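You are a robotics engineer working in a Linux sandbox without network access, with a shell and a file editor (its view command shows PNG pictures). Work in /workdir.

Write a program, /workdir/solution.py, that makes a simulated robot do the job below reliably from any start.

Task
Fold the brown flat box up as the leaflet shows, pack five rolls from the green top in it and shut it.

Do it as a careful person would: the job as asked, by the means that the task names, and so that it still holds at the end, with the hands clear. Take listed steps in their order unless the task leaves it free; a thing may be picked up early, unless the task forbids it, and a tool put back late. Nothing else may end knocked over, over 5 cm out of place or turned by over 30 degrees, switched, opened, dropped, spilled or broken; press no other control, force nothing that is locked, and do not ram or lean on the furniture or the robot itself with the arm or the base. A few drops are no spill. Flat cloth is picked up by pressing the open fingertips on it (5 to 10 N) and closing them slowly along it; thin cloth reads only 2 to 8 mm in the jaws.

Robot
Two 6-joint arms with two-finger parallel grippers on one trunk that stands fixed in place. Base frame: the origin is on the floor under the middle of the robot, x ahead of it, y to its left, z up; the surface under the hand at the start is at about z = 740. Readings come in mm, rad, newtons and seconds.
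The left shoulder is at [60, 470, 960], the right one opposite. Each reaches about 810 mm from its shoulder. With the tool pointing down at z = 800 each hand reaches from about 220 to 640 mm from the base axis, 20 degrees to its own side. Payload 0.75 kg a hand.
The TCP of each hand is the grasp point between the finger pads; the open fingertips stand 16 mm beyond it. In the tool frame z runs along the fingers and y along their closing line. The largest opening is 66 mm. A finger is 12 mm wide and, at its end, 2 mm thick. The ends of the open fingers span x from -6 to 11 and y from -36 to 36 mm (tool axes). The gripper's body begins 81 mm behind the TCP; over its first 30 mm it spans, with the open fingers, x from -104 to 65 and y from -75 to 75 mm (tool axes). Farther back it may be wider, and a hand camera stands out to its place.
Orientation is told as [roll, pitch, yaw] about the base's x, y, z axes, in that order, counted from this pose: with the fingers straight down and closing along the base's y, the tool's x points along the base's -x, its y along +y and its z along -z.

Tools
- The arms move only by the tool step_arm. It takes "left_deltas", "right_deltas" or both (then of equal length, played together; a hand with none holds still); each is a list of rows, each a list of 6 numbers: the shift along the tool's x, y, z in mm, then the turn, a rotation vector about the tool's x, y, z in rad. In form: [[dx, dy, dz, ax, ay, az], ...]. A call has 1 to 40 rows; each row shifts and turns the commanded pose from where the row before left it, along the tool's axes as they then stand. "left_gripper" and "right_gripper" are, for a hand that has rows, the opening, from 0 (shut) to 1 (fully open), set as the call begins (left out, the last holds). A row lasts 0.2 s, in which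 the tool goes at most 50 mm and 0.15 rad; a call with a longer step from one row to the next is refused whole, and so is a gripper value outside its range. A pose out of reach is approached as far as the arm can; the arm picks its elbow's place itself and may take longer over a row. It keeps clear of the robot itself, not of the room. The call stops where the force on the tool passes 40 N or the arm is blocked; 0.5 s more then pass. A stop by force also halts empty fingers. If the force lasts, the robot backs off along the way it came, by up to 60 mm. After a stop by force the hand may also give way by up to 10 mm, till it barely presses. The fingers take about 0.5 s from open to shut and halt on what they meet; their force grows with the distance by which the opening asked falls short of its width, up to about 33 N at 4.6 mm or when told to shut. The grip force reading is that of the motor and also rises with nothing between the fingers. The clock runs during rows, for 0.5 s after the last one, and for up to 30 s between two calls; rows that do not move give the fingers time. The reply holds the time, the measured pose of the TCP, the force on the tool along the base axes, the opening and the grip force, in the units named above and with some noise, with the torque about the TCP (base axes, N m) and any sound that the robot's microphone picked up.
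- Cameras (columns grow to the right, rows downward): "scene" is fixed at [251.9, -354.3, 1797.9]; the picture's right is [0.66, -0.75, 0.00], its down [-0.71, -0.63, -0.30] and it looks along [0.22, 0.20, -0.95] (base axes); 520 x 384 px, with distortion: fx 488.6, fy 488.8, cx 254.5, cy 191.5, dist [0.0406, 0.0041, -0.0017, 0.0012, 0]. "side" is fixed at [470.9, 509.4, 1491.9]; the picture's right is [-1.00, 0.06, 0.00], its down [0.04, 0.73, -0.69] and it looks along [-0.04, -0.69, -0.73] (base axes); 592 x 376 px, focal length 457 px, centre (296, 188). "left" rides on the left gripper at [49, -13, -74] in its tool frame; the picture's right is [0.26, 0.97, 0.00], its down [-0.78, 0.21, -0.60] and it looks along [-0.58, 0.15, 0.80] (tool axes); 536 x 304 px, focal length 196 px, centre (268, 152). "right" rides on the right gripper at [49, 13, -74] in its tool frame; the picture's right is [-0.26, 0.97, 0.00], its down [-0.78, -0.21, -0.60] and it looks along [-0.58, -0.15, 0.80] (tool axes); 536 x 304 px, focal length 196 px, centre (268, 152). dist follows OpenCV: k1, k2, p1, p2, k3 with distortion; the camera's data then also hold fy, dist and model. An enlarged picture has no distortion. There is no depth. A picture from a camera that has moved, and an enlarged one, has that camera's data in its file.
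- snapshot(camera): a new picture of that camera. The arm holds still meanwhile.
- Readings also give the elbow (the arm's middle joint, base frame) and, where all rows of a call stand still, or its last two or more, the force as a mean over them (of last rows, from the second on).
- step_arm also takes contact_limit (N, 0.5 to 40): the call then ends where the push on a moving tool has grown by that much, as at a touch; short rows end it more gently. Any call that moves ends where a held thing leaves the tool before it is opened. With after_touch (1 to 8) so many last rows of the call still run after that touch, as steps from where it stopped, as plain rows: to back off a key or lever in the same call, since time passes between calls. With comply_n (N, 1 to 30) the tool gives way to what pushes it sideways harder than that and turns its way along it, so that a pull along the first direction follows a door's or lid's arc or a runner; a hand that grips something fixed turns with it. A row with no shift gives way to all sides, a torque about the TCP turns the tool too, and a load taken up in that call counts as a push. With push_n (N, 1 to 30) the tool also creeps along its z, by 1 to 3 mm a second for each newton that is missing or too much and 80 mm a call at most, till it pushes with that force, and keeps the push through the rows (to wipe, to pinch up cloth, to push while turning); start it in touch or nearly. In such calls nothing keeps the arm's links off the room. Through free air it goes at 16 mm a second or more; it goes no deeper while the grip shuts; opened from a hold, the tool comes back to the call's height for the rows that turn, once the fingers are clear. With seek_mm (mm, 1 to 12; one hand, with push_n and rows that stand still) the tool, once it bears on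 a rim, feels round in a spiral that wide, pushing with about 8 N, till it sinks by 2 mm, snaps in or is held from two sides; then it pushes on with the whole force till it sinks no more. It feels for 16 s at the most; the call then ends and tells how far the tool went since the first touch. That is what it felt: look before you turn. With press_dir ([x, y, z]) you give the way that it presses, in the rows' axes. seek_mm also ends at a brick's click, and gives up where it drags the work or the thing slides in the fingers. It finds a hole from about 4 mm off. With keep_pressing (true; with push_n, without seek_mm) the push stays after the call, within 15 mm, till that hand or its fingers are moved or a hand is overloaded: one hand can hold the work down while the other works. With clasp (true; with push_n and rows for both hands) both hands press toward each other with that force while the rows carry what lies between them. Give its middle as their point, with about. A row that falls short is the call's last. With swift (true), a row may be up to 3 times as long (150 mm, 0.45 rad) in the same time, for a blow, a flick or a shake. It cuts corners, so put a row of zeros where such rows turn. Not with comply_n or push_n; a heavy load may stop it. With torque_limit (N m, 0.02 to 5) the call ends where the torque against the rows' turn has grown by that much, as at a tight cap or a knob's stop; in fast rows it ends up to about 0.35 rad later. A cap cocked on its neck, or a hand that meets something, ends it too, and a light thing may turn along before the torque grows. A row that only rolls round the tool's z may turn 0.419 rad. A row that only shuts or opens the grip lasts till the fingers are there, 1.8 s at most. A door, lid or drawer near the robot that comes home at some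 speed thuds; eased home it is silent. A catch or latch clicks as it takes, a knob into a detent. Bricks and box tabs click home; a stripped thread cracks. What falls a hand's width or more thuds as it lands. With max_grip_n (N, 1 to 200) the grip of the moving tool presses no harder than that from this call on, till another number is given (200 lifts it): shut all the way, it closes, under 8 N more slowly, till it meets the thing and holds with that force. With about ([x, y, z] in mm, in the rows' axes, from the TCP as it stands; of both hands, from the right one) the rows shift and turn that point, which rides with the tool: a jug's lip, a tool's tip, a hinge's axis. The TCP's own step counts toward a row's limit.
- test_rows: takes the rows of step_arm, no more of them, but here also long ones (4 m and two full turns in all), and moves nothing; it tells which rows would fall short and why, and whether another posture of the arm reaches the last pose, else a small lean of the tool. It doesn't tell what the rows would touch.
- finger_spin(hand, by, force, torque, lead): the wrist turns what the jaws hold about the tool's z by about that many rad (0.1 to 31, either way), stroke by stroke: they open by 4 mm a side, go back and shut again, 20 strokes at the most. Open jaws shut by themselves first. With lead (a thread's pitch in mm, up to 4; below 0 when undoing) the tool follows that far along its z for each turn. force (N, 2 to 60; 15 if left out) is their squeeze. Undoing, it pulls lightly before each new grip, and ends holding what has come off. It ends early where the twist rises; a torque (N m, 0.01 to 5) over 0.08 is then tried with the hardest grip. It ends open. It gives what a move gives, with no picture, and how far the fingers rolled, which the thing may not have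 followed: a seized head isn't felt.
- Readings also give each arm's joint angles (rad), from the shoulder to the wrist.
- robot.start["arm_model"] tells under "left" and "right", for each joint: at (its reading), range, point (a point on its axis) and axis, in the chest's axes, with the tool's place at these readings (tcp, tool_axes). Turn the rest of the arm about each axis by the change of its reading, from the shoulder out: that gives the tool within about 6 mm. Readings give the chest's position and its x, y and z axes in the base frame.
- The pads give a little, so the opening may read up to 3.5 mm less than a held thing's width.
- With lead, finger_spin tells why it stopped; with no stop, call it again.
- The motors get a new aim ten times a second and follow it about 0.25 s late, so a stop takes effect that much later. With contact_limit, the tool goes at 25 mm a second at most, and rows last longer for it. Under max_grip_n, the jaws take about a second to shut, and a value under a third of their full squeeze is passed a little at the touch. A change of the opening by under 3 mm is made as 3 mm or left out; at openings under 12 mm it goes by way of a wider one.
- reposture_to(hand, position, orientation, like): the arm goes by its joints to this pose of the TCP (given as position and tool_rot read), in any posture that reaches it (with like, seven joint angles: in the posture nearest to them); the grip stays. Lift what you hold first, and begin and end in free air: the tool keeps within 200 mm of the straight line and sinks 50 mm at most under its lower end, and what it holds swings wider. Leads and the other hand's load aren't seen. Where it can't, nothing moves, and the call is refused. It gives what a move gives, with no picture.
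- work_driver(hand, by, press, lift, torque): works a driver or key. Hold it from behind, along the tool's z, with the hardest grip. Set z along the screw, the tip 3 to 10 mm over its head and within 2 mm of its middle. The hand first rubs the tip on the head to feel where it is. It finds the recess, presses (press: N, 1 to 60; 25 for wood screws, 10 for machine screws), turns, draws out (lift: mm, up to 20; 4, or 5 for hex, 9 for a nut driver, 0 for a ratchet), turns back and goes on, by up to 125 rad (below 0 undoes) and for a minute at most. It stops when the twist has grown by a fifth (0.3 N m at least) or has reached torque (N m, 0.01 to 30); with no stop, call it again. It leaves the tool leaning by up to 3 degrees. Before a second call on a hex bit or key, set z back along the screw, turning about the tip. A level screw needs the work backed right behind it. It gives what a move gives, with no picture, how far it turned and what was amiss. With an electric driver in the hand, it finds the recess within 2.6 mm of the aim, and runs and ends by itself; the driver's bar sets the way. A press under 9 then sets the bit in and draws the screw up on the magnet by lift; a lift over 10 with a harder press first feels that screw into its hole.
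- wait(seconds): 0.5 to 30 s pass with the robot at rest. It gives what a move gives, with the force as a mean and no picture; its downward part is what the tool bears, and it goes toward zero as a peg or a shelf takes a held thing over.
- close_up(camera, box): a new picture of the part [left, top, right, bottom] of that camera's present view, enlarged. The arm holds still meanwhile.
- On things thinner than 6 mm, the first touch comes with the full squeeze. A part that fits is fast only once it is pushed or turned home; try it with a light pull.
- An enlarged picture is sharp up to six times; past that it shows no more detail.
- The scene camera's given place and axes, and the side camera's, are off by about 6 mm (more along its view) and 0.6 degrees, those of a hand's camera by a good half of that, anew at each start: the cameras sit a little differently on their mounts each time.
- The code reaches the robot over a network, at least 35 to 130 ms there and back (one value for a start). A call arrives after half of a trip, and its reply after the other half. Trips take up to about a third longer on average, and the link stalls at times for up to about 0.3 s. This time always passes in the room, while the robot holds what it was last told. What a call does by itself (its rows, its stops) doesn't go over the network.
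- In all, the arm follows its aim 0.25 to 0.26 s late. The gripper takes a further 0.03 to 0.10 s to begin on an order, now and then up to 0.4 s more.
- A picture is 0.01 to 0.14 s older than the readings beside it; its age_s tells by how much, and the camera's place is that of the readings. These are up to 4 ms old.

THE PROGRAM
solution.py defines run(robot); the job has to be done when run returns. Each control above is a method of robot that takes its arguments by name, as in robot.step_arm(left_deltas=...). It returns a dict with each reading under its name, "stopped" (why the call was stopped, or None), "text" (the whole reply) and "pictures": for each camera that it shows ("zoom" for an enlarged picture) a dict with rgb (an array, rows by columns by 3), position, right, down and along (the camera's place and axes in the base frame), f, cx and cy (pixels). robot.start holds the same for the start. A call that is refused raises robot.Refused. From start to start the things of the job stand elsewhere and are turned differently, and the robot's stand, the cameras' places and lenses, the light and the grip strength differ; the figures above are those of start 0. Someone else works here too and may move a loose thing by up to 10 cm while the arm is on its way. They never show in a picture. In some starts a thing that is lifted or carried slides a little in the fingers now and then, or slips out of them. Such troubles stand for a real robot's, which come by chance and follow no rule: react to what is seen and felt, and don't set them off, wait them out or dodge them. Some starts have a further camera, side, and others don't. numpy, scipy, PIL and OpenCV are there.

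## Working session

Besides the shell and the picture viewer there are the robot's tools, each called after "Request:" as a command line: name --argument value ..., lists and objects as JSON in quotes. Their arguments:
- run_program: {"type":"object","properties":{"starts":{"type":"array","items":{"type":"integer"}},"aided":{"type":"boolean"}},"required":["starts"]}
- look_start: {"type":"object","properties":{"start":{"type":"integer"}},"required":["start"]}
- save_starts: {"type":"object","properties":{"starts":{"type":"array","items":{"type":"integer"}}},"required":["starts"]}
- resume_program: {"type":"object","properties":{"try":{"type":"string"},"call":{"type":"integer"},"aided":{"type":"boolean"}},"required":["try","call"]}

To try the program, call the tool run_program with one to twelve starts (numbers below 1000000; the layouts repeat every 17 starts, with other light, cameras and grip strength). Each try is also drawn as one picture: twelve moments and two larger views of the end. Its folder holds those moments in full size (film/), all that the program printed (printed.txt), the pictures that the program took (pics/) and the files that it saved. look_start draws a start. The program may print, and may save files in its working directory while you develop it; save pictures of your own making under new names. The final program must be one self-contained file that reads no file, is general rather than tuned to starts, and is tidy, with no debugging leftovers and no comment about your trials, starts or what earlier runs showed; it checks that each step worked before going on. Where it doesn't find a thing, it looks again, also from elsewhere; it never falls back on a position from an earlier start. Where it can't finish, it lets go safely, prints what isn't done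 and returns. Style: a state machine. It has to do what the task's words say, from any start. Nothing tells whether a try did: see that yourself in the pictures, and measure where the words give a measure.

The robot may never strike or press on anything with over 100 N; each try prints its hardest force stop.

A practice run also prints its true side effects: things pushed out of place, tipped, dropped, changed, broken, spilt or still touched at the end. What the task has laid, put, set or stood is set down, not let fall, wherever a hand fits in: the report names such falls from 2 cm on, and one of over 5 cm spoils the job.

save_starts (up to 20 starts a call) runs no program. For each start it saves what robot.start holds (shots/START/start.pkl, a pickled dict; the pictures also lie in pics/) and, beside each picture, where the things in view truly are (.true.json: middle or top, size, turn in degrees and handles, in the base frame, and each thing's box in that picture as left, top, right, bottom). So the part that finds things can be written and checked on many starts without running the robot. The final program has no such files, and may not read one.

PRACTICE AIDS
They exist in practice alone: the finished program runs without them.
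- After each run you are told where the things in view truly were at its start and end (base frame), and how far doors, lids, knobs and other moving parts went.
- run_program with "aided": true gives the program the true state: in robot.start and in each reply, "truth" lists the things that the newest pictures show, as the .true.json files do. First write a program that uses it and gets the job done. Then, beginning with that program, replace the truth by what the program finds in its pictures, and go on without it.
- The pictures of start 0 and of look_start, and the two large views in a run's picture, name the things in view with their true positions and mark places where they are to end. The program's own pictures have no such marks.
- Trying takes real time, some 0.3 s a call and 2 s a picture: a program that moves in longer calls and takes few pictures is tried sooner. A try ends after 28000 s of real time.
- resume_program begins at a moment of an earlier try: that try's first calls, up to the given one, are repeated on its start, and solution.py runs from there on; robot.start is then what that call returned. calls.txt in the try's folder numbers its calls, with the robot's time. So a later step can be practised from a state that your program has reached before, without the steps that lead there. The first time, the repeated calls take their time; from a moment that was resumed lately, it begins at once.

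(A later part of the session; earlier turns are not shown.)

```bash
cd /workdir; cat src/4_rig.py src/5_moves.py
```

```text
# ------------------------------------------------------------------------------------------------------------ arms

LEVER = vec(450, 450, 350, 200, 200, 40)
STIFFNESS = vec(43, 265, 227, 10.4, 37, 10.4) * 1e3
FULL_GRIP = 200


def pose_read(reading, hand):
    rot = Rotation.from_euler("xyz", reading[hand + "_tool_rot"]).as_matrix() @ DOWN
    return frame(rot, reading[hand + "_position"])


def row_of(a, b):
    d = inverse(a) @ b
    return [float(x) for x in (*d[:3, 3], *rotvec_of(d[:3, :3]))]


class Hand:
    """One arm with its gripper and camera. It is led by its joints, ahead of them by what their friction takes."""

    def __init__(self, name, robot, world):
        self.name, self.robot, self.world = name, robot, world
        self.read(robot.start)
        self.learned = {1: np.zeros(6), -1: np.zeros(6)}
        self.taken_at, self.clicks, self.other = None, 0, None
        self.start_here()
        picture = robot.start["pictures"][name]
        self.given_mount, self.fitted_mount = inverse(self.reading) @ View(name, picture).given, None
        self.view(picture)

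    def read(self, reading):
        self.reading = pose_read(reading, self.name)
        listed = np.delete(reading[self.name + "_joint angles"], 2)
        q = joints_for(self.name, self.reading, listed)
        self.q = listed if q is None or abs(listed[4]) < 0.1 else q
        self.width = reading[self.name + "_width"]
        self.force, self.borne = np.linalg.norm(reading[self.name + "_ft_force"]), reading[self.name + "_ft_force"][2]

    def start_here(self):
        self.sent, self.aim = self.reading, self.q.copy()
        self.way, self.lag, self.run_up, self.press = np.zeros(6), np.zeros(6), np.zeros(6), 0.0

    def drop_plans(self):
        """Forgets what was planned and not played."""
        commanded = joints_for(self.name, self.sent, self.q)
        self.aim, self.press = self.q.copy(), 0.0
        self.lag = np.zeros(6) if commanded is None else np.clip(self.q - commanded, -0.03, 0.03)

    @property
    def pose(self):
        return self.world.tool(self.name, self.q)

    @property
    def goal(self):
        return self.world.tool(self.name, self.aim)

    def joints(self, pose):
        offset = self.world.x[JOINT_OFFSET[self.name]]
        q = joints_for(self.name, pose, self.aim + offset)
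        if q is None:
            raise Setback(f"a pose is out of the {self.name} hand's reach")
        return q - offset

    def wrist_turn(self, pose):
        """How far the last joint is turned at a pose; large where it is out of reach."""
        q = joints_for(self.name, pose)
        return 9.0 if q is None else abs(q[5])

    def friction_lag(self, q, way):
        behind = apply(arm_frames(self.name, q)[-1], vec(0, 0, -90))
        reach = np.linalg.norm((behind - SHOULDER[self.name])[:2])
        forward = vec(-4, -17, -6, -3, -7, -4) * 1e-3 + self.learned[1]
        backward = vec(3, max(12 + 0.1 * (reach - 280), 12), 10, 4, 3, 3) * 1e-3 + self.learned[-1]
        return np.where(way > 0, forward, backward)

    def plan(self, poses, step=30.0, twist=0.11, press=0.0, at=0.0):
        """Commands that carry the tool through true poses, at last pressing down with a point of its closing line."""
        commands, self.run_up = [], np.zeros(6)
        poses = spaced([self.goal] + list(poses), step, twist)
        for pose, push in zip(poses, np.linspace(self.press, press, len(poses) + 1)[1:]):
            q = self.joints(pose)
            dq = q - self.aim
            way = np.where(np.abs(dq) < 1e-6, self.way, np.sign(dq))
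            self.run_up = np.where(way == self.way, self.run_up, 0) + np.abs(dq)
            self.lag += np.clip(self.friction_lag(q, way) - self.lag, -8 * np.abs(dq), 8 * np.abs(dq))
            self.aim, self.way = q, way
            wrench = np.concatenate([-push * EZ, np.cross(pose[:3, :3] @ (TIP + at * EY), -push * EZ)])
            lead = jacobian(self.name, q).T @ wrench / STIFFNESS
            lead[1] *= np.interp(self.lag[1], (-0.01, 0.02), (1.0, 1.35))
            commands.append(arm_frames(self.name, q - self.lag + lead)[-1])
        self.press = press
        return commands

    def correction(self):
        """The next command that takes up what is left of the joints' misses."""
        miss = self.aim - self.q
        for j in np.flatnonzero(np.abs(miss) * LEVER > 0.5):
            way = np.sign(miss[j])
            ahead = self.q[j] - (self.aim[j] - self.lag[j])
            usual = self.friction_lag(self.aim, np.full(6, way))[j]
            if way != self.way[j] or way * (ahead - usual) > 0.004:
                self.lag[j] = usual + way * 0.002
            else:
                self.lag[j] -= 0.8 * miss[j]
            self.way[j] = way
        return arm_frames(self.name, self.aim - self.lag)[-1]

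    def send(self, commands, width=None, grip=None):
        """Plays commands, with an opening in mm and a limit on the grip in N."""
        orders = {} if grip is None else {"max_grip_n": grip}
        if width is not None:
            orders[self.name + "_gripper"] = float(np.clip(width / OPEN, 0, 1))
        while commands:
            commands = spaced([self.sent] + commands, 48, 0.14)
            part, commands = commands[:40], commands[40:]
            orders[self.name + "_deltas"] = [row_of(a, b) for a, b in zip([self.sent] + part, part)]
            reply = self.robot.step_arm(**orders)
            self.read(reply)
            self.sent = part[-1]
            self.clicks += str(reply.get("heard", "")).count("click")
            trouble = reply["stopped"] or next((key for key in reply if "out of reach" in key), None)
            if trouble:
                row, kept = re.search(r"row (\d+)", trouble), self.other.sent
                self.other.read(reply)
                self.other.sent = self.other.reading
                self.reset_commands(reply)
                if not ("left the tool" in trouble and row) or self.taken_at is not None:
                    self.other.start_here()
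                    self.start_here()
                    raise Setback(trouble)
                commands = part[int(row.group(1)) - 1:] + commands
                if self.other.press or self.other.width < 20:
                    self.other.send([kept])

    def reset_commands(self, reply):
        """After a stop the commanded pose is not known; this makes it that of the readings."""
        position, angles, joints = (list(reply[f"{self.name}_{key}"]) for key in ("position", "tool_rot", "joint angles"))
        self.sent = self.reading
        with contextlib.suppress(self.robot.Refused):
            self.robot.reposture_to(hand=self.name, position=position, orientation=angles, like=joints)

    def push(self, poses, width=None, grip=None, settle=0, tolerance=1.0, **way):
        """Goes through poses, in touch with something or not, and corrects the last up to `settle` times."""
        self.send(self.plan(poses, **way), width, grip)
        self.settle(settle, tolerance)

    def move(self, poses, width=None, grip=None, settle=0, tolerance=1.0, **way):
        """Goes through poses in free air, and learns from the miss how the joints lag."""
        self.send(self.plan(poses, **way), width, grip)
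        for j in np.flatnonzero(self.run_up > 0.02):
            self.learned[int(self.way[j])][j] += 0.4 * np.clip(self.q[j] - self.aim[j], -0.015, 0.015)
        self.settle(settle, tolerance)

    def settle(self, times, tolerance):
        for _ in range(times):
            mm, degrees = apart(self.goal @ shift(*TIP), self.pose @ shift(*TIP))
            if mm < tolerance and degrees < tolerance / 2:
                return
            self.send([self.correction()])

    def set_width(self, width, rows=2, grip=None):
        self.send([self.sent] * rows, width, grip)

    def travel(self, goal, width=None, above=110.0, then=(), **way):
        """Goes up, across and down to a pose, turning the wrist the way that keeps it off its stops."""
        a, b = self.pose, goal.copy()
        a[2, 3], b[2, 3] = max(a[2, 3], TABLE_Z + above), max(b[2, 3], TABLE_Z + above)
        a, b = (pose if (near := within_reach(self.name, pose, 6)) is None else near for pose in (a, b))
        qa = self.joints(a) + self.world.x[JOINT_OFFSET[self.name]]
        qb = joints_for(self.name, b)
        if qb is None:
            raise Setback(f"a pose is out of the {self.name} hand's reach")
        if abs(qb[3]) > 2:
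            qb = joints_for(self.name, b, np.zeros(6))
        path = [frame(arm_frames(self.name, qa + k * (qb - qa))[-1][:3, :3], a[:3, 3] + k * (b - a)[:3, 3])
                for k in np.linspace(0, 1, 7)]
        path = [pose if (near := within_reach(self.name, pose, 5)) is None else near for pose in path]
        grip = FULL_GRIP if self.taken_at is None else None
        self.move(path + [goal, *then], width, grip, step=45, twist=0.13, **way)

    def view(self, picture):
        view = View(self.name, picture)
        if self.fitted_mount is None and self.width > OPEN - 4:
            self.fitted_mount = fit_mount(view, self.given_mount, self.width)
        q = joints_for(self.name, view.given @ inverse(self.given_mount), self.q)
        view.joints = self.q.copy() if q is None or abs(self.q[4]) < 0.1 else q
        view.mount = self.given_mount if self.fitted_mount is None else self.fitted_mount
        view.pose = self.world.camera(view)
        return view

    def look(self):
        view = self.view(self.robot.snapshot(camera=self.name)["pictures"][self.name])
        view.hide(view.pose @ inverse(view.mount), self.width)
        view.hide(self.other.pose, self.other.width)
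        return view


def jaws(base, side, point, roll, width, lean=0.0):
    """Jaws that close along a frame's x, with the inner fingertip at a point and the outer one rolled up."""
    rot = turn_deg(-EY, roll) @ turn_deg(EX, lean) @ np.column_stack([side * EY, side * EX, -EZ])
    return base @ frame(rot, point - rot @ (TIP - side * width / 2 * EY))


class Across:
    """Poses of a hand whose jaws close across one of the box's creases, in that crease's frame."""

    def __init__(self, hand, name, along=0.0, lean=0.0):
        self.hand, self.local, self.lean = hand, crease_frame(name, along), lean
        turns = {}
        for self.side in (1, -1):
            upright = within_reach(hand.name, self.inner(vec(0, 0, 20), 0, OPEN, 0))
            turns[self.side] = 9.0 if upright is None else hand.wrist_turn(upright)
        self.side = min(turns, key=turns.get)

    @property
    def frame(self):
        return self.hand.world.box() @ self.local

    def inner(self, point, roll, width, lean=None):
        return jaws(self.frame, self.side, point, roll, width, self.lean if lean is None else lean)

    def middle(self, point, roll, width, lean=None):
        return self.inner(point - width / 2 * xz(roll), roll, width, lean)

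    def outer(self, point, roll, width=OPEN, lean=None):
        return self.inner(point - width * xz(roll), roll, width, lean)

    def inner_tip(self):
        return apply(inverse(self.frame) @ self.hand.pose, TIP - self.side * self.hand.width / 2 * EY)
# ----------------------------------------------------------------------------------------------------------- moves

PRESSED = -0.5
MOST_ROLL = 47
PAD_SLOPE = 5.0
BACK_SLOPE = 24.7
FLAP_ALONG = {"near side": 0, "far side": -45, "near wing": -227, "far wing": -245, "tuck": 0, "rim": 0}


def up(mm):
    return shift(0, 0, mm)


def span(length, pin, fold, roll):
    """With the inner fingertip `pin` before the crease: the opening at which the outer finger meets the flap, and
    how far up its pad the flap's edge is."""
    over = length * sin(fold - roll) - pin * sin(roll) - HALF * cos(roll)
    if fold - roll > 90 - PAD_SLOPE:
        return (pin * sin(fold) + HALF + HALF * cos(fold)) / sin(fold - roll), over
    reach = (length * cos(fold) + pin) * cos(roll) + (length * sin(fold) - HALF) * sin(roll)
    return reach + HALF * sin(fold - roll) - sin(PAD_SLOPE) * over, over


def rest_after(fold):
    """Where a crease springs back to from a fold."""
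    return max(0.59 * (fold - 15), 0.0)


class FlapPass:
    """One pass of one hand over a flap: the inner finger pins the card, the outer one rolls the flap up and over."""

    def __init__(self, across, name):
        self.across, self.hand, self.name = across, across.hand, name
        self.length = FLAP_LENGTH[name]
        self.start = max(self.hand.world.fold(name), 0.0)
        extent = span(self.length, 0, self.start, 0)[0]
        self.pin = min(61 - extent, 12 if self.start < 8 else 0.8 * self.length)
        self.width = min(extent + self.pin + 5, OPEN)
        self.roll = np.interp(self.start, (6, 10, 30), (-2.4, -1.5, 1))

    def over(self, height=None):
        if height is None:
            height = max(self.length * sin(self.start) + 14, 30)
        return self.across.inner(vec(-self.pin, 0, height), self.roll, self.width)

    def lean(self):
        """The lean along the crease that keeps the wrist from lying straight as the hand rolls."""
        def bend(lean):
            poses = (self.across.inner(vec(-20, 0, 30), roll, 2, lean) for roll in range(25, 53, 7))
            return min(0.4, *(0 if (q := joints_for(self.hand.name, pose)) is None else q[4] for pose in poses))
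        return max((0, 10, -10), key=lambda lean: bend(lean) - abs(lean) * 1e-3)

    def land(self):
        hand = self.hand
        at = -self.across.side * self.width * np.interp(self.start, (6, 10, 30), (0.25, 0.45, 0.5))
        hand.move([self.over()], settle=1)
        hand.move([self.over(5)], step=15, settle=2, tolerance=0.8)
        hand.send(hand.plan([self.over(0)], 4, 0.1)
                  + hand.plan([self.over(PRESSED)], 0.3, 0.1, 14, at))
        if not 21 < hand.force < 28:
            hand.push([self.over(PRESSED)], press=np.clip(39 - hand.force, 4, 24), at=at)

    def fold(self, last):
        """Folds the flap toward `last` as far as this hold allows; gives how far that is."""
        hand, across, length, start = self.hand, self.across, self.length, self.start
        side, lean = across.side, self.lean()
        outward = unit((across.frame[:3, 3] - SHOULDER[hand.name])[:2]) @ across.frame[:2, 0]
        press = min(hand.press, 14) + np.interp(outward, (-0.7, 0, 0.7), (-2, 1, 5))
        tip, pin, pull, first = self.pin, self.pin, 0.0, []
        if start < 38:
            hand.set_width(self.width - 14, rows=1, grip=8)
            tip, pin, pull = -across.inner_tip()[0], hand.width + 0.5 - span(length, 0, start, 0)[0], 3.0
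            first = hand.plan([across.inner(vec(-tip - pull, 0, PRESSED), self.roll, hand.width)], 2, 0.025,
                              press, -side * hand.width / 4)
        over = span(length, pin, start, 0)[1]
        most = next((roll for roll in range(MOST_ROLL, 20, -3)
                     if spare_reach(hand.name, across.inner(vec(-tip - 6, 0, 0), roll, 15, lean)) > 12), 20)
        rolls = np.linspace(0, most, 48)
        folds = [a + min(math.degrees(math.asin(min((over + pin * sin(a) + HALF * cos(a)) / length, 1))), 80)
                 for a in rolls]
        end = last if folds[-1] - most > 43 else min(folds[-1], last)
        pad = most + PAD_SLOPE
        while span(length, pin, end, most)[0] < 3 or (
                end > 140 and (length * cos(end) + pin) * cos(pad) + (length * sin(end) - HALF) * sin(pad) < 0):
            end -= 1

        def at(fold):
            roll = np.interp(fold, folds, rolls)
            width = span(length, pin, fold, roll)[0]
            point = vec(-tip - pull * (1 + min((fold - start) / 40, 1)), 0, PRESSED)
            return across.inner(point, roll, width, lean * np.clip((roll - 12) / 20, 0, 1)), width

        stops = np.linspace(start, end, math.ceil((end - start) / 22) + 1)
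        for a, b in zip(stops, stops[1:]):
            width, press = at(b)[1], max(press - max(hand.force - 30, 0) - 1.5 * (a > 60), 6)
            path = hand.plan([at(fold)[0] for fold in np.linspace(a, b, 4)[1:]], 4, 0.035 if a < 25 else 0.06,
                             press, -side * width / 2)
            try:
                hand.send(first + path, max(width - (6 if b < 100 else 1.5), 0), 9 if b < 70 else 13)
            except Setback:
                end = (a + b) / 2
                break
            first = []
        tip, pull = -across.inner_tip()[0], 0.0
        hand.push([at(end)[0]], press=4, at=-side * hand.width / 2)
        back = max(rest_after(end), start) - 6
        for fold in np.linspace(end, back, math.ceil((end - back) / 24) + 1)[1:]:
            pose, width = at(fold)
            hand.push([pose], width + 1, FULL_GRIP, step=8, twist=0.1, press=3, at=-side * width / 2)
        hand.send(hand.plan([up(3) @ pose], 2, 0.1) + hand.plan([up(length + 14) @ pose], 25, 0.1))
        return end


FINGERTIP = np.array([(x, y, 0) for x in (-4.65, 4.65) for y in (0, 3.1)])


def ear_pose(hand, name, fold, width=20.0, gap=0.0):
    """One fingertip low on the outer face of an ear that stands at this fold, leaning away from the other hand."""
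    s, e = (1 if "far" in name else -1), (1 if "front" in name else -1)
    box, ear = hand.world.box(), panel_frames({PANELS[name][0]: 77, name: fold})[name]
    point, normal = apply(ear, vec(118.5 * s, 126 * e, -HALF)), -ear[:3, 2]
    lean = turn_deg(EY, s * np.interp(fold, (20, 70, 140), (5, 0, -16)))
    pose = within_reach(hand.name, box @ about(point, lean) @ pointing(point, -90 * e, 24, 180), 19)
    if pose is None:
        raise Setback(f"the {name} is out of reach")
    clear = (-(FINGERTIP * (1, -s * e, 1)) @ (inverse(box) @ pose)[:3, :3].T @ normal).max()
    aside = box[:3, :3] @ (normal * clear + s * gap * EX)
    return frame(pos=aside) @ pose @ shift(0, s * e * width / 2, 0)


def ear_view(name):
    """Where a hand looks at an ear from, in the box's frame."""
    s, e = (1 if "far" in name else -1), (1 if "front" in name else -1)
    return pointing(vec(50 * s - 20, 125 * e, 100), -75 * e, 10)


def lip_point(front, lip, r, off=0.0):
    """A point on the outer face of the rim and inner wall, r from the rim's crease (the front crease's frame)."""
    return (WALL * xz(front) + RIM * xz(front + min(0.75 * lip, 90)) + (r - RIM) * xz(front + lip)
            + (HALF + off) * xz(front + lip - 90))


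def front_folds(front, lip):
    rim = min(0.75 * lip, 82)
    return {"front": front, "rim": rim, "inner": lip - rim}


def side_pose(box, name, r, fold, out=0.0, lift=0.0):
    """The right hand astride a side wall, r from its crease, leaning to the back."""
    s = 1 if "far" in name else -1
    tip = vec(s * (106.5 + r * cos(fold) + out), -25, r * sin(fold) + lift)
    return box @ about(tip, turn_deg(EY, s * (90 - fold))) @ pointing(tip, 90, 25, 180)


def paddle(across, back, lid, at=134.0, width=OPEN):
    """The back of the inner finger under the lid, `at` from its crease."""
    roll = -45
    end = WALL * xz(back) + LID * xz(back + lid) + HALF * xz(back + lid - 90)
    tip = end - (LID - at) * xz(max(back + lid, 90 + BACK_SLOPE + roll))
    return across.inner(tip + 3.1 * xz(roll) * np.clip((160 - back - lid) / 50, 0, 1), roll, width)


def poke(across, y, z, roll=-50):
    """Shut fingertips that come from before the front wall, at a point of the box's middle plane."""
    return across.inner(vec(y - 81.6, 0, z - HALF) + 3.1 * xz(roll), roll, 0)


def tuck_face(rise, fold, r, off=0.0):
    """y and z of a point on the tuck flap's outer face, with the lid risen by an angle from shut."""
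    way = rise - fold
    return (vec(-81.6 + LID * cos(rise), 54.2 + LID * sin(rise)) + r * vec(cos(way), sin(way))
            + (HALF + off) * vec(-sin(way), cos(way)))


def roll_hold(hand, point, tilt, others, floor=TABLE_Z, fits=None):
    """The pose in which a hand, so much tilted, has a roll with its fingers clear of the other rolls, or None."""
    if np.linalg.norm(point - SHOULDER[hand][:2]) > 600 + HAND * sin(tilt):
        return None
    outward = bearing(point - SHOULDER[hand][:2])
    for toward in outward + np.array(sorted(range(-85, 91, 5), key=abs)):
        pose = pointing(vec(*point, floor + 13), toward, tilt) @ shift(0, 0, 6)
        fingers = apply(pose, [(TIP[0], side * 39, 8) for side in (1, -1)])[:, :2]
        if (all(np.linalg.norm(fingers - other, axis=1).min() > ROLL_RADIUS + 15 for other in others)
                and (fits is None or fits(pose)) and all(is_handy(hand, up(z) @ pose) for z in (0, 65))):
            return pose
    return None


def clear_of_walls(box, pose):
    """Whether the open fingers stay off the walls of the box as the tool comes straight down to a pose."""
    fingers = apply(inverse(box) @ pose, [finger_section(side, 62, back) for side in (1, -1) for back in (0, 25, 48)])
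    return (np.abs(fingers[..., 0]) < 106).all() and (np.abs(fingers[..., 1] + 2.5) < 75).all()
```

```bash
cd /workdir; cat src/1_geometry.py src/3_world.py
```

```text
"""Folds a flat mailer box, packs five rolls into it and shuts it.

The box's frame has its origin under the middle of the base panel. Its x runs to the "far" side wall and its y to the
front wall. Folds are in degrees from flat, lengths in mm.
"""
import collections
import contextlib
import copy
import math
import re

import cv2
import numpy as np
from scipy.spatial.transform import Rotation


class Setback(Exception):
    """A step did not go as it should."""


# ---------------------------------------------------------------------------------------------------------- frames

DOWN = np.diag([-1.0, 1.0, -1.0])
EX, EY, EZ = np.eye(3)
TABLE_Z = 740.0


def vec(*xs):
    return np.array(xs, float)


def unit(v):
    return np.asarray(v, float) / np.linalg.norm(v)


def sin(degrees):
    return math.sin(math.radians(degrees))


def cos(degrees):
    return math.cos(math.radians(degrees))


def xz(degrees):
    return vec(cos(degrees), 0, sin(degrees))


def bearing(v):
    return math.degrees(math.atan2(v[1], v[0]))


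def turn(rotvec):
    return cv2.Rodrigues(np.asarray(rotvec, float))[0]


def turn_deg(axis, degrees):
    return turn(unit(axis) * math.radians(degrees))


def rotvec_of(rot):
    return Rotation.from_matrix(rot).as_rotvec()


def frame(rot=None, pos=None):
    t = np.eye(4)
    if rot is not None:
        t[:3, :3] = rot
    if pos is not None:
        t[:3, 3] = pos
    return t


def inverse(t):
    return frame(t[:3, :3].T, -t[:3, :3].T @ t[:3, 3])


def apply(t, points):
    return np.asarray(points, float) @ t[:3, :3].T + t[:3, 3]


def about(point, rot):
    point = np.asarray(point, float)
    return frame(rot, point - rot @ point)


def shift(*xyz):
    return frame(pos=vec(*xyz))


def nudge(x):
    return frame(turn(x[3:6]), x[:3])


def on_table(x, y, yaw=0.0):
    return frame(turn(EZ * yaw), vec(x, y, TABLE_Z))


def between(a, b, t):
    return frame(a[:3, :3] @ turn(t * rotvec_of(a[:3, :3].T @ b[:3, :3])), a[:3, 3] + t * (b[:3, 3] - a[:3, 3]))


def apart(a, b):
    """Distance and angle between two poses."""
    d = inverse(a) @ b
    return np.linalg.norm(d[:3, 3]), math.degrees(np.linalg.norm(rotvec_of(d[:3, :3])))


def spaced(poses, step, twist):
    """The path through the poses, without the first, in steps of at most so many mm and rad."""
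    out = []
    for a, b in zip(poses, poses[1:]):
        mm, degrees = apart(a, b)
        n = max(1, math.ceil(max(mm / step, math.radians(degrees) / twist) - 1e-6))
        out += [between(a, b, (i + 1) / n) for i in range(n)]
    return out


# ------------------------------------------------------------------------------------------------------------- box

CARD, HALF = 2.7, 1.35
WALL, RIM, LID = 52.9, 7.0, 153.8
FLAP_LENGTH = {"near side": 53.2, "far side": 53.2, "near wing": 44.7, "far wing": 44.7, "tuck": 45.1, "rim": 57.5}
ROLL_RADIUS, ROLL_HEIGHT, ROLLS = 27.0, 20.0, 5


def mirrored(half):
    return half + [(-x, y) for x, y in reversed(half)]


def make_panels():
    """For each panel of the flat blank: its parent, a point of its crease, the crease's axis and its outline."""
    panels = {
        "base": (None, (0, 0), (1, 0), mirrored([(106.5, -81.6), (106.5, 81.6)])),
        "front": ("base", (0, 81.6), (1, 0), mirrored([(108.0, 81.6), (108.0, 134.5)])),
        "rim": ("front", (0, 134.5), (1, 0), mirrored([(103.8, 134.5), (103.8, 141.5)])),
        "inner": ("rim", (0, 141.5), (1, 0), mirrored([(103.6, 141.5), (100.9, 192.0)])),
        "back": ("base", (0, -81.6), (-1, 0), mirrored([(106.6, -134.4), (106.6, -81.6)])),
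        "lid": ("back", (0, -134.4), (-1, 0), mirrored([(102.6, -288.4), (102.6, -134.4)])),
        "tuck": ("lid", (0, -288.2), (-1, 0), mirrored([(85.8, -333.3), (97.6, -288.2)])),
    }
    wall = [(106.5, -79.0), (159.7, -79.0), (159.7, 79.0), (106.5, 79.0)]
    ear = [(109.7, 78.2), (157.7, 78.2), (157.7, 118.2), (147.7, 137.9), (109.7, 137.9)]
    wing = [(102.2, -280.9), (146.9, -264.1), (146.9, -190.6), (138.1, -173.0), (129.2, -159.5), (120.2, -149.6),
            (111.3, -143.5), (102.2, -141.3)]
    for s, side in ((1, "far"), (-1, "near")):
        panels[side + " side"] = ("base", (s * 106.5, 0), (0, -s), [(s * x, y) for x, y in wall][::s])
        for e, end in ((1, "front"), (-1, "back")):
            outline = [(s * x, e * y) for x, y in ear][::s * e]
            panels[f"{side} {end} ear"] = (side + " side", (0, e * 78.2), (e, 0), outline)
        panels[side + " wing"] = ("lid", (s * 102.2, 0), (0, -s), [(s * x, y) for x, y in wing][::s])
    return panels


PANELS = make_panels()
HINGES = [name for name in PANELS if name != "base"]
CORNERS = {name: np.array([(x, y, z) for z in (-CARD / 2, CARD / 2) for x, y in panel[3]])
           for name, panel in PANELS.items()}


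def panel_frames(folds):
    frames = {"base": shift(0, 0, CARD / 2)}
    for name in HINGES:
        parent, point, axis, _ = PANELS[name]
        frames[name] = frames[parent] @ about(vec(*point, 0), turn(vec(*axis, 0) * math.radians(folds.get(name, 0))))
    return frames


def carried_by(hinges):
    """The panels that move with these hinges."""
    moving = set(hinges)
    for name in HINGES:
        if PANELS[name][0] in moving:
            moving.add(name)
    return moving


def crease_frame(name, along=0.0):
    """A frame on a crease of the flat blank: x points out over the flap, z up."""
    _, point, axis, _ = PANELS[name]
    a = vec(*axis, 0)
    return frame(np.column_stack([np.cross(EZ, a), -a, EZ]), vec(*point, CARD / 2) + np.abs(a) * along)


# ------------------------------------------------------------------------------------------------------------- arm

UPPER, FORE, HAND, CROOK, SHOULDER_STOP = 305.9, 300.0, 199.7, 0.1974, 1.2217
SHOULDER = {"left": vec(60, 470, 960), "right": vec(60, -470, 960)}
OPEN = 66.0
TIP = vec(2.6, 0, 16.0)


def arm_frames(hand, q):
    """Frames of the six links; the last is the TCP."""
    s = 1.0 if hand == "right" else -1.0
    t1 = frame(turn(EZ * s * q[0]), SHOULDER[hand])
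    t2 = t1 @ frame(turn(EY * q[1]))
    t3 = t2 @ shift(UPPER * math.sin(CROOK), 0, UPPER * math.cos(CROOK)) @ frame(turn(EY * q[2]))
    t4 = t3 @ shift(0, 0, FORE) @ frame(turn(EZ * s * q[3]))
    t5 = t4 @ frame(turn(EY * q[4]))
    t6 = t5 @ frame(turn(EZ * s * q[5])) @ shift(0, 0, HAND)
    return t1, t2, t3, t4, t5, t6


def wrist_from_shoulder(hand, tool):
    return tool[:3, 3] - HAND * tool[:3, 2] - SHOULDER[hand]


def joints_for(hand, tool, near=None):
    """Joint angles for a pose of the TCP, or None where it is out of reach."""
    s = 1.0 if hand == "right" else -1.0
    w = wrist_from_shoulder(hand, tool)
    d = np.linalg.norm(w)
    if not 60 < d < UPPER + FORE - 0.5:
        return None
    azimuth = math.atan2(w[1], w[0])
    lean = math.atan2(math.hypot(w[0], w[1]), w[2]) - math.acos((UPPER ** 2 + d * d - FORE ** 2) / (2 * UPPER * d))
    bend = math.pi - math.acos((UPPER ** 2 + FORE ** 2 - d * d) / (2 * UPPER * FORE))
    r = (turn(EZ * azimuth) @ turn(EY * (lean + bend))).T @ tool[:3, :3]
    pitch = math.acos(np.clip(r[2, 2], -1, 1))
    options = []
    for k in (1, -1):
        roll = math.atan2(k * r[1, 2], k * r[0, 2])
        spin = math.atan2(k * r[2, 1], -k * r[2, 0])
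        options.append(vec(s * azimuth, lean - CROOK, bend + CROOK, s * roll, k * pitch, s * spin))
    if near is None:
        return options[0]
    return min(options, key=lambda q: np.abs(q - near)[3:].sum())


def jacobian(hand, q):
    """Shift and turn of the TCP for each radian of each joint."""
    s = 1.0 if hand == "right" else -1.0
    links = arm_frames(hand, q)
    columns = []
    for link, axis in zip(links, (s * EZ, EY, EY, s * EZ, EY, s * EZ)):
        a = link[:3, :3] @ axis
        columns.append(np.concatenate([np.cross(a, links[-1][:3, 3] - link[:3, 3]), a]))
    return np.array(columns).T


def pointing(tip, toward=0.0, tilt=0.0, spin=0.0):
    """The tool with the middle of its fingertips at a point, tilted toward a bearing and spun round its own axis."""
    rot = turn_deg(EZ, toward) @ turn_deg(-EY, tilt) @ turn_deg(EZ, spin) @ DOWN
    return frame(rot, np.asarray(tip, float) - rot @ TIP)


def spare_reach(hand, tool):
    """How much farther the arm could stretch at a pose."""
    w = wrist_from_shoulder(hand, tool)
    d = np.linalg.norm(w)
    short = min(max(math.acos(w[2] / d) - CROOK - SHOULDER_STOP, 0), 1)
    return UPPER * math.cos(short) + math.sqrt(FORE ** 2 - (UPPER * math.sin(short)) ** 2) - d


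def is_handy(hand, tool):
    """Whether the arm reaches a pose with some room and with its wrist bent."""
    return spare_reach(hand, tool) > 12 and joints_for(hand, tool)[4] > 0.15


def within_reach(hand, tool, spare=14.0):
    """The pose, tilted about its fingertips as far as the arm needs to get there."""
    tip = apply(tool, TIP)
    axis = np.cross(tip - SHOULDER[hand], EZ)
    for tilt in range(0, 46):
        tilted = about(tip, turn_deg(axis, tilt)) @ tool
        if spare_reach(hand, tilted) > spare:
            return tilted
    return None
# ----------------------------------------------------------------------------------------------------------- world

PLACE = slice(0, 3)
FOLDS = slice(3, 17)
FIXED_CAMERA = {"scene": slice(17, 23), "side": slice(23, 29)}
JOINT_OFFSET = {"left": slice(29, 35), "right": slice(35, 41)}
PLAY = {"left": slice(41, 47), "right": slice(47, 53)}
MOUNT_TURN = {"left": slice(53, 56), "right": slice(56, 59)}
PLAY_SIGMA = vec(0.6, 0.6, 0.6, 0.002, 0.002, 0.002)


def fold_index(name):
    return FOLDS.start + HINGES.index(name)


class World:
    """Kalman estimate of the box's place and folds, of the arms' joint offsets and of the cameras' mounts."""

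    def __init__(self):
        self.x, sigma = np.zeros(59), np.zeros(59)
        sigma[PLACE], sigma[FOLDS] = (30, 30, 0.1), 0.05
        for part in FIXED_CAMERA.values():
            sigma[part] = (6, 6, 10, 0.01, 0.01, 0.01)
        for hand in SHOULDER:
            sigma[JOINT_OFFSET[hand]] = (0.015, 0.015, 0.02, 0.04, 0.04, 0.04)
            sigma[PLAY[hand]], sigma[MOUNT_TURN[hand]] = PLAY_SIGMA, 0.005
        self.cov = np.diag(sigma ** 2)

    def box(self, x=None):
        return on_table(*(self.x if x is None else x)[PLACE])

    def folds(self, x=None):
        return dict(zip(HINGES, (self.x if x is None else x)[FOLDS]))

    def fold(self, name):
        return self.x[fold_index(name)]

    def reset(self, index, value, sigma):
        self.x[index] = value
        self.cov[index, :] = self.cov[:, index] = 0
        self.cov[index, index] = sigma ** 2

    def expect(self, folds, sigma):
        for name, angle in folds.items():
            self.reset(fold_index(name), angle, sigma)

    def loosen(self, mm, degrees):
        self.cov[PLACE, PLACE] += np.diag(vec(mm, mm, math.radians(degrees)) ** 2)

    def moved_to(self, box):
        self.x[PLACE] = *box[:2, 3], math.radians(bearing(box[:, 0]))
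        self.loosen(8, 3)

    def tool(self, hand, q, x=None):
        return arm_frames(hand, q + (self.x if x is None else x)[JOINT_OFFSET[hand]])[-1]

    def camera(self, view, x=None):
        x = self.x if x is None else x
        if view.name in FIXED_CAMERA:
            return view.given @ nudge(x[FIXED_CAMERA[view.name]])
        return (self.tool(view.name, view.joints, x) @ nudge(x[PLAY[view.name]])
                @ about(TIP, turn(x[MOUNT_TURN[view.name]])) @ view.mount)

    def box_in(self, view, x=None):
        return inverse(self.camera(view, x)) @ self.box(x)

    def fit(self, view, x, reaches, panels):
        """The estimate and its covariance after fitting these panels' outline from x on; None without enough of it."""
        parts = [PLACE, FOLDS] + [table[view.name] for table in (FIXED_CAMERA, JOINT_OFFSET, PLAY, MOUNT_TURN)
                                  if view.name in table]
        steps, prior = np.diag(np.sqrt(np.diag(self.cov)) * 1e-3), np.linalg.inv(self.cov)
        for reach in reaches:
            placed, frames = self.box_in(view, x), panel_frames(self.folds(x))
            outline = Outline(view, placed, frames, reach, panels)
            if outline.count < 12:
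                return None
            misfit, jac = outline.misfit(placed, frames), np.zeros((outline.count, len(x)))
            for part in parts:
                for i in np.flatnonzero(steps.diagonal()[part] > (1e-4 if part is FOLDS else 0)) + part.start:
                    y = x + steps[i]
                    moved = (placed, panel_frames(self.folds(y))) if part is FOLDS else (self.box_in(view, y), frames)
                    jac[:, i] = (outline.misfit(*moved) - misfit) / steps[i, i]
            x, info = robust_step(misfit, jac, x, self.x, prior, max(reach / 4, 0.4), 0.5)
        cov = np.linalg.inv(info)
        return x, (cov + cov.T) / 2

    def see(self, view, options=(), reach=12, earlier=()):
        """Takes in a picture of the box and tells whether the model fits it.

        It chooses among the options for unsure folds, with the help of earlier pictures of the box as it stands.
        """
        sights = [(other, other.box) for other in earlier]
        if view.name in PLAY:
            for i, sigma in enumerate(PLAY_SIGMA):
                self.reset(PLAY[view.name].start + i, 0.0, sigma)
        steady = [name for name in PANELS if not options or name not in carried_by(options[0])]
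        x = (self.fit(view, self.x, [r for r in (40, 24, 12, 6) if r <= reach], steady) or [self.x])[0]
        trials = []
        for option in likely_folds([(view, self.box_in(view, x))] + sights, self.folds(x), options) if options else [{}]:
            trial, guess = copy.deepcopy(self), x.copy()
            trial.expect(option, 6.0)
            guess[FOLDS] = np.where([name in option for name in HINGES], trial.x[FOLDS], x[FOLDS])
            fitted = trial.fit(view, guess, (8, 4, 2, 1.5), PANELS)
            if fitted:
                seen = view, self.box_in(view, fitted[0]), panel_frames(self.folds(fitted[0]))
                shown, lacking = edge_support(*seen)
                if outline_clash(*seen) < 0.25 and lacking < 0.4 * shown:
                    surprise = np.minimum(((fitted[0] - self.x)[FOLDS] / 15) ** 2, 10).sum()
                    support = sum(likeness(*sight, seen[2]) for sight in [seen[:2]] + sights)
                    trials.append((support - surprise, fitted))
        if not trials:
            return False
        _, fitted = max(trials, key=lambda trial: trial[0])
        self.x, self.cov = fitted
        for name in options[0] if options else ():
            if self.cov[fold_index(name), fold_index(name)] > 9:
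                self.expect({name: self.fold(name)}, 3.0)
        view.pose, view.box = self.camera(view), self.box_in(view)
        return True
```

```bash
cd /workdir; cat src/dev.py; cat build.py; cat v.sh seg.sh shut.sh; cat ed.py
```

```text
# ================= DEV HOOKS =================
import sys,pickle,base64,zlib,time,traceback,copy
np.set_printoptions(linewidth=200,suppress=True,precision=1)
SHORT={'right side':'near side','left side':'far side','right front ear':'near front ear','left front ear':'far front ear','right back ear':'near back ear','left back ear':'far back ear','front wall':'front','wall top':'rim','inner wall':'inner','back wall':'back','lid':'lid','lid flap':'tuck','right lid wing':'near wing','left lid wing':'far wing'}
def truth(reply):
    out={}
    for t in reply.get('truth',None) or []:
        n=t['name']
        if n=='brown flat box': out['box']=(*t['centre'],(t['yaw']+360)%360-180,t['tilt'])
        elif 'now' in t and n.startswith('brown'): out[SHORT.get(n[15:],n[15:])]=t['now']
        elif n=='roll': out.setdefault('rolls',[]).append((*t['centre'],t.get('tilt',0)))
    return out
def brief(n): return ''.join(w[0] for w in n.split()).upper() if ' ' in n else n
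LOGF=open('log.txt','w'); LOOKF=open('looks.pkl','wb'); MARKS={}; G={}
def log(*a): print(*a,file=LOGF); LOGF.flush()
def where():
    f=sys._getframe(2); names=[]
    while f and len(names)<2:
        n=f.f_code.co_name
        if n not in ('send','push','move','settle','set_width','travel','g','dev_send','look','observe','look_from','dev_see','wrapped','<lambda>','scene_view'): names.append(f'{n}:{f.f_lineno}')
        f=f.f_back
    return names[0]
def tline(tr):
    b=tr.get('box')
    return ' '.join(f'{brief(k)}={v:.0f}' for k,v in sorted(tr.items()) if k not in('box','rolls') and abs(v)>0.6)+(f' box {b[0]:.0f} {b[1]:.0f} {b[3]:.0f}'+(f' UP {b[2]:.0f} {b[4]}' if b[2]>742 or b[4]>1 else '') if b else '')
class Counted:
    def __init__(self,robot,n=0): self._r=robot; self.n=n; self.start=robot.start; self.Refused=robot.Refused; self.last=robot.start; self.picture=None
    def __getattr__(self,k):
        f=getattr(self._r,k)
        def g(**kw):
            self.n+=1
            r=self.last=f(**kw)
            if 'left_ft_force' in r:
                if r['stopped']: log('   stop;',r['stopped'],'forces before',G.get('F'),'after',r['left_ft_force'],r['right_ft_force'])
                G['F']=r['left_ft_force'],r['right_ft_force']
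            if k in('snapshot','close_up'): self.picture=list(r['pictures'].values())[0]
            if k=='step_arm':
                name='left' if 'left_deltas' in kw else 'right'; job=G['job']; hand=getattr(job,name)
                q=joints_for(name,pose_read(r,name),hand.aim); q=hand.q if q is None else q
                B=inverse(job.world.box()); T=B@job.world.tool(name,q); w=r[name+'_width']
                tip=apply(T,TIP); miss=tip-apply(B@hand.goal,TIP); F=B[:3,:3]@np.array(r[name+'_ft_force'])
                f0=lambda v:','.join(f'{x:.0f}' for x in v)
                extra=' '.join(f'[{kk[:60]}: {str(v)[:75]}]' for kk,v in r.items() if (kk not in self.start and kk!='truth' and 'joints allow' not in kk and 'mean force' not in kk and 'stops so far' not in kk and 'stopped in' not in kk) or (kk=='stopped' and v))
                log(f"{self.n} {r['t']:.0f}s {where()} {name[0].upper()}{len(kw[name+'_deltas'])} tip {f0(tip)} miss {f0(miss)} w{w:.0f} g{r[name+'_grasp_force']:.0f} F{f0(F)} |",tline(truth(r)),extra)
            return r
        return g
_see=World.see
def dev_see(self,view,options=(),reach=12,earlier=()):
    R=G['robot']; tr=truth(R.last); before=dict(x=self.x.copy(),cov=self.cov.copy()); t0=time.time()
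    ok=_see(self,view,options,reach,earlier); f=self.folds(); b=tr.get('box')
    p={k:(cv2.imencode('.png',np.ascontiguousarray(v[:,:,::-1]))[1] if k=='rgb' else v) for k,v in R.picture.items()}
    pickle.dump(dict(n=R.n,where=where(),name=view.name,picture=p,hidden=np.packbits(view.hidden),joints=view.joints,mount=getattr(view,'mount',None),options=list(options),reach=reach,earlier=len(earlier),truth=tr,ok=ok,after=self.x.copy(),**before),LOOKF); LOOKF.flush()
    errs=' '.join(f'{brief(k)}={f[k]:.0f}/{tr[k]:.0f}' for k in HINGES if k in tr and (abs(f[k]-tr[k])>3 or (options and k in options[0]))) if tr else ' '.join(f'{brief(k)}={v:.0f}' for k,v in f.items() if abs(v)>0.6)
    log(f"{R.n} SEE {view.name} {where()} {'ok' if ok else 'FAIL'} clash {outline_clash(view,self.box_in(view),panel_frames(f)):.2f} {time.time()-t0:.1f}s box",
        f'{self.x[0]:.0f} {self.x[1]:.0f} {math.degrees(self.x[2]):.1f}', 'err',vec(self.x[0]-b[0],self.x[1]-b[1],math.degrees(self.x[2])-b[3]) if b else '',errs)
    if OPTS.get('truth')=='1' and tr:
        bad={k:tr[k] for k in HINGES if k in tr and abs(f[k]-tr[k])>5}
        if bad or not ok:
            self.x,self.cov=before['x'],before['cov']
            self.expect({k:tr[k] for k in HINGES if k in tr and (abs(tr[k]-self.fold(k))>2 or k in bad)},1.0)
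            if b and not ok and view.name!='scene':
                for i,(v,s) in enumerate(((b[0],3),(b[1],3),(math.radians(b[3]),0.02))): self.reset(i,v,s)
            ok2=_see(self,view,(),reach); log('    truth used',list(bad),ok2); ok=ok2 or bool(b)
    return ok
World.see=dev_see
def snapshot_job(job):
    d={k:v for k,v in job.__dict__.items() if k not in('robot','world','left','right','scene','pinning')}
    hands={h.name:{k:v for k,v in h.__dict__.items() if k not in('robot','world','other')} for h in (job.left,job.right)}
    scene={k:v for k,v in job.scene.__dict__.items() if not(isinstance(v,np.ndarray) and v.size>100)}
    return copy.deepcopy(dict(job=d,hands=hands,world=job.world.__dict__,scene=scene,pinning=job.pinning.name if job.pinning else None))
def restore_job(m,robot):
    job=Job.__new__(Job); job.__dict__.update(m['job']); job.robot=robot; job.world=World(); job.world.__dict__.update(m['world'])
    for n,d in m['hands'].items():
        h=Hand.__new__(Hand); h.__dict__.update(d); h.robot,h.world=robot,job.world; h.__dict__.setdefault("taken_at",None); setattr(job,n,h)
    job.left.other,job.right.other=job.right,job.left
    job.scene=View.__new__(View); job.scene.__dict__.update(m['scene']); job.pinning=getattr(job,m['pinning']) if m['pinning'] else None
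    return job
def fingerprint(r):
    if 'right_position' in r: return np.array([*r['left_position'],*r['right_position'],r['t']])
    p=list(r['pictures'].values())[0]; return np.array([*p['position'],p['f'],p['cx'],p['cy'],p['rgb'].mean()])
def mismatch(m,r):
    if 'right_position' in r: return sum(np.abs(m['hands'][h]['reading'][:3,3]-r[h+'_position']).sum() for h in SHOULDER)
    return np.abs(m['print']-fingerprint(r)).sum()
def mark(label,state=None):
    key=f"{label}.{G['robot'].n}"; MARKS[key]=dict(snapshot_job(G['job']),call=G['robot'].n,state=state or label,print=fingerprint(G['robot'].last))
    pickle.dump(MARKS,open('marks.pkl','wb')); log('=== MARK',key,f"real {time.time()-G['t0']:.0f}")
class Enough(Exception): pass
def wrap_state(name):
    f=getattr(Job,name)
    def wrapped(self):
        mark(name)
        if name==OPTS.get('stop'): raise Enough()
        try: return f(self)
        except (Setback,G['robot'].Refused) as e:
            log('!!! SETBACK',name,e,' <- '.join(f'{x.name}:{x.lineno}' for x in traceback.extract_tb(e.__traceback__)[:0:-1]))
            G['setbacks']=G.get('setbacks',0)+1
            if G['setbacks']>int(OPTS.get('setbacks',99)): raise Enough()
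            raise
    setattr(Job,name,wrapped)
def shot(name,centre=(0,0,30),half=190):
    job=G['job']; job.scene_view(apply(job.world.box(),[np.array(centre)+half*vec(np.cos(a),np.sin(a),0) for a in np.arange(0,6.28,0.5)]))
    cv2.imwrite(name+'.png',G['robot'].picture['rgb'][:,:,::-1]); log('SHOT',name,tline(truth(G['robot'].last)),np.round(truth(G['robot'].last).get('rolls',[])).tolist())
real_run=run
def run(robot):
    G['t0']=time.time()
    for n in STEPS: wrap_state(n)
    if STATE and robot.start.get("t",1)>0:
        m=min(pickle.loads(zlib.decompress(base64.b64decode(STATE))),key=lambda m:mismatch(m,robot.start)); R=G['robot']=Counted(robot,m['call']); job=restore_job(m,R); state=OPTS.get('state',m['state'])
    else:
        R=G['robot']=Counted(robot); job=Job(R); state='survey'
    G['job']=job; log('start keys',list(robot.start)[:5])
    try:
        if 'experiment' in globals(): experiment(job)
        else: real_run(R,job,state)
    except Enough: pass
    except Exception: log(traceback.format_exc()[-700:]); print(traceback.format_exc()[-300:])
    shot('end'); log('END real',round(time.time()-G['t0']),'offsets',*(np.degrees(job.world.x[s]) for s in JOINT_OFFSET.values()))
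    print('calls',R.n,'setbacks',G.get('setbacks',0)); print(' '*2600)
#!/usr/bin/env python3
"""build.py final | dev [RUN@label] [K=V ...]"""
import sys,glob,pickle,base64,zlib,os
args=sys.argv[1:]
parts=[open(f).read().strip('\n') for f in sorted(glob.glob('/workdir/src/[0-9]_*.py'))]
src='\n\n\n'.join(parts)+'\n'
open('/workdir/tmp/sol.py','w').write(src)
if not args: sys.exit()
if args[0]=='dev':
    state=None; opts={}; ms=[]
    for a in args[1:]:
        if '=' in a: k,v=a.split('=',1); opts[k]=v
        elif '@' in a:
            run,label=a.split('@'); run,_,st=run.partition('/'); d=glob.glob(f'/workdir/runs/{int(run):03d}_'+(f'start{st}' if st else '*'))[0]
            marks=pickle.load(open(d+'/marks.pkl','rb'))
            key=[k for k in marks if k==label] or [k for k in marks if k.startswith(label)]
            m=marks[key[0]]; print('resume',d.split('/')[-1],key[0],m['call'])
            ms.append(m); state=base64.b64encode(zlib.compress(pickle.dumps(ms))).decode()
    src+=f'\n\nSTATE={state!r}\nOPTS={opts!r}\n'+open('/workdir/src/dev.py').read()
    if 'extra' in opts: src+='\n\n'+open('/workdir/src/'+opts['extra']+'.py').read()
open('/workdir/solution.py','w').write(src)
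#!/bin/bash
# v.sh [grep] [drop-keys] [cols] [run] : compact view of the newest run's logs
n=$(ls /workdir/runs | sort | tail -1 | cut -d_ -f1)
for d in /workdir/runs/${RUN:-$n}_start${S:-*}; do echo "## $(basename $d)"; grep -E "${1:-.}" $d/log.txt | sed -E "s/ (${2:-FBE|NBE})=[-0-9/]+//g; s/^([0-9]+) [0-9]+s /\1 /; s/:[0-9]{3,4}\b//g; s/\[stopped: stopped in row ([0-9]+) \([a-z]+ hand\): the (held|force)[^]]*\]/[\2 \1]/; s/ clash [0-9.]+ [0-9.]+s//" | grep -v "^   stop;" | cut -c1-${3:-150}; done
#!/bin/bash
# seg.sh RUN START from-call to-call [drop-keys-regex]
awk -v a=$3 -v b=$4 '{n=$1+0} n>=a&&n<=b || (/^!!!|^===/ && last>=a && last<=b) {print} n>0{last=n}' /workdir/runs/$(printf %03d $((10#$1)))_start$2/log.txt | sed -E "s/ (${5:-FBE|NBE})=[-0-9/]+//g; s/^([0-9]+) [0-9]+s /\1 /; s/\[stopped: stopped in row [0-9]+ \([a-z]+ hand\): the (held thing|force)[^]]*\]/[\1]/; s/:[0-9]{4} / /" | cut -c1-${6:-165}
#!/bin/bash
for d in /workdir/runs/${RUN:-$(ls /workdir/runs | sort | tail -1 | cut -d_ -f1)}_start${1:-*}; do echo "## $d"; sed -n '/MARK shut/,$p' $d/log.txt | sed -E 's/ (FBE|NBE|NFE|FFE|NS|FS|front|inner|rim)=[0-9/]+//g; s/ g[0-9]+ / /; s/^([0-9]+) [0-9]+s /\1 /' | cut -c1-150; done
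"""usage in heredoc: from ed import *; sub(file, old, new)"""
import glob
def sub(n,old,new,count=1):
    p=glob.glob(f'/workdir/src/{n}*.py')[0]; s=open(p).read()
    assert s.count(old)>=1, ('missing',n,old[:80])
    assert count!=1 or s.count(old)==1, ('many',n,old[:80])
    open(p,'w').write(s.replace(old,new))
def cut(n,start,end,new):
    """replace from start up to (not including) end"""
    p=glob.glob(f'/workdir/src/{n}*.py')[0]; s=open(p).read()
    assert s.count(start)==1, ('start',s.count(start),start)
    i=s.index(start); j=s.index(end,i+len(start)) if end else len(s)
    open(p,'w').write(s[:i]+new+s[j:])
```

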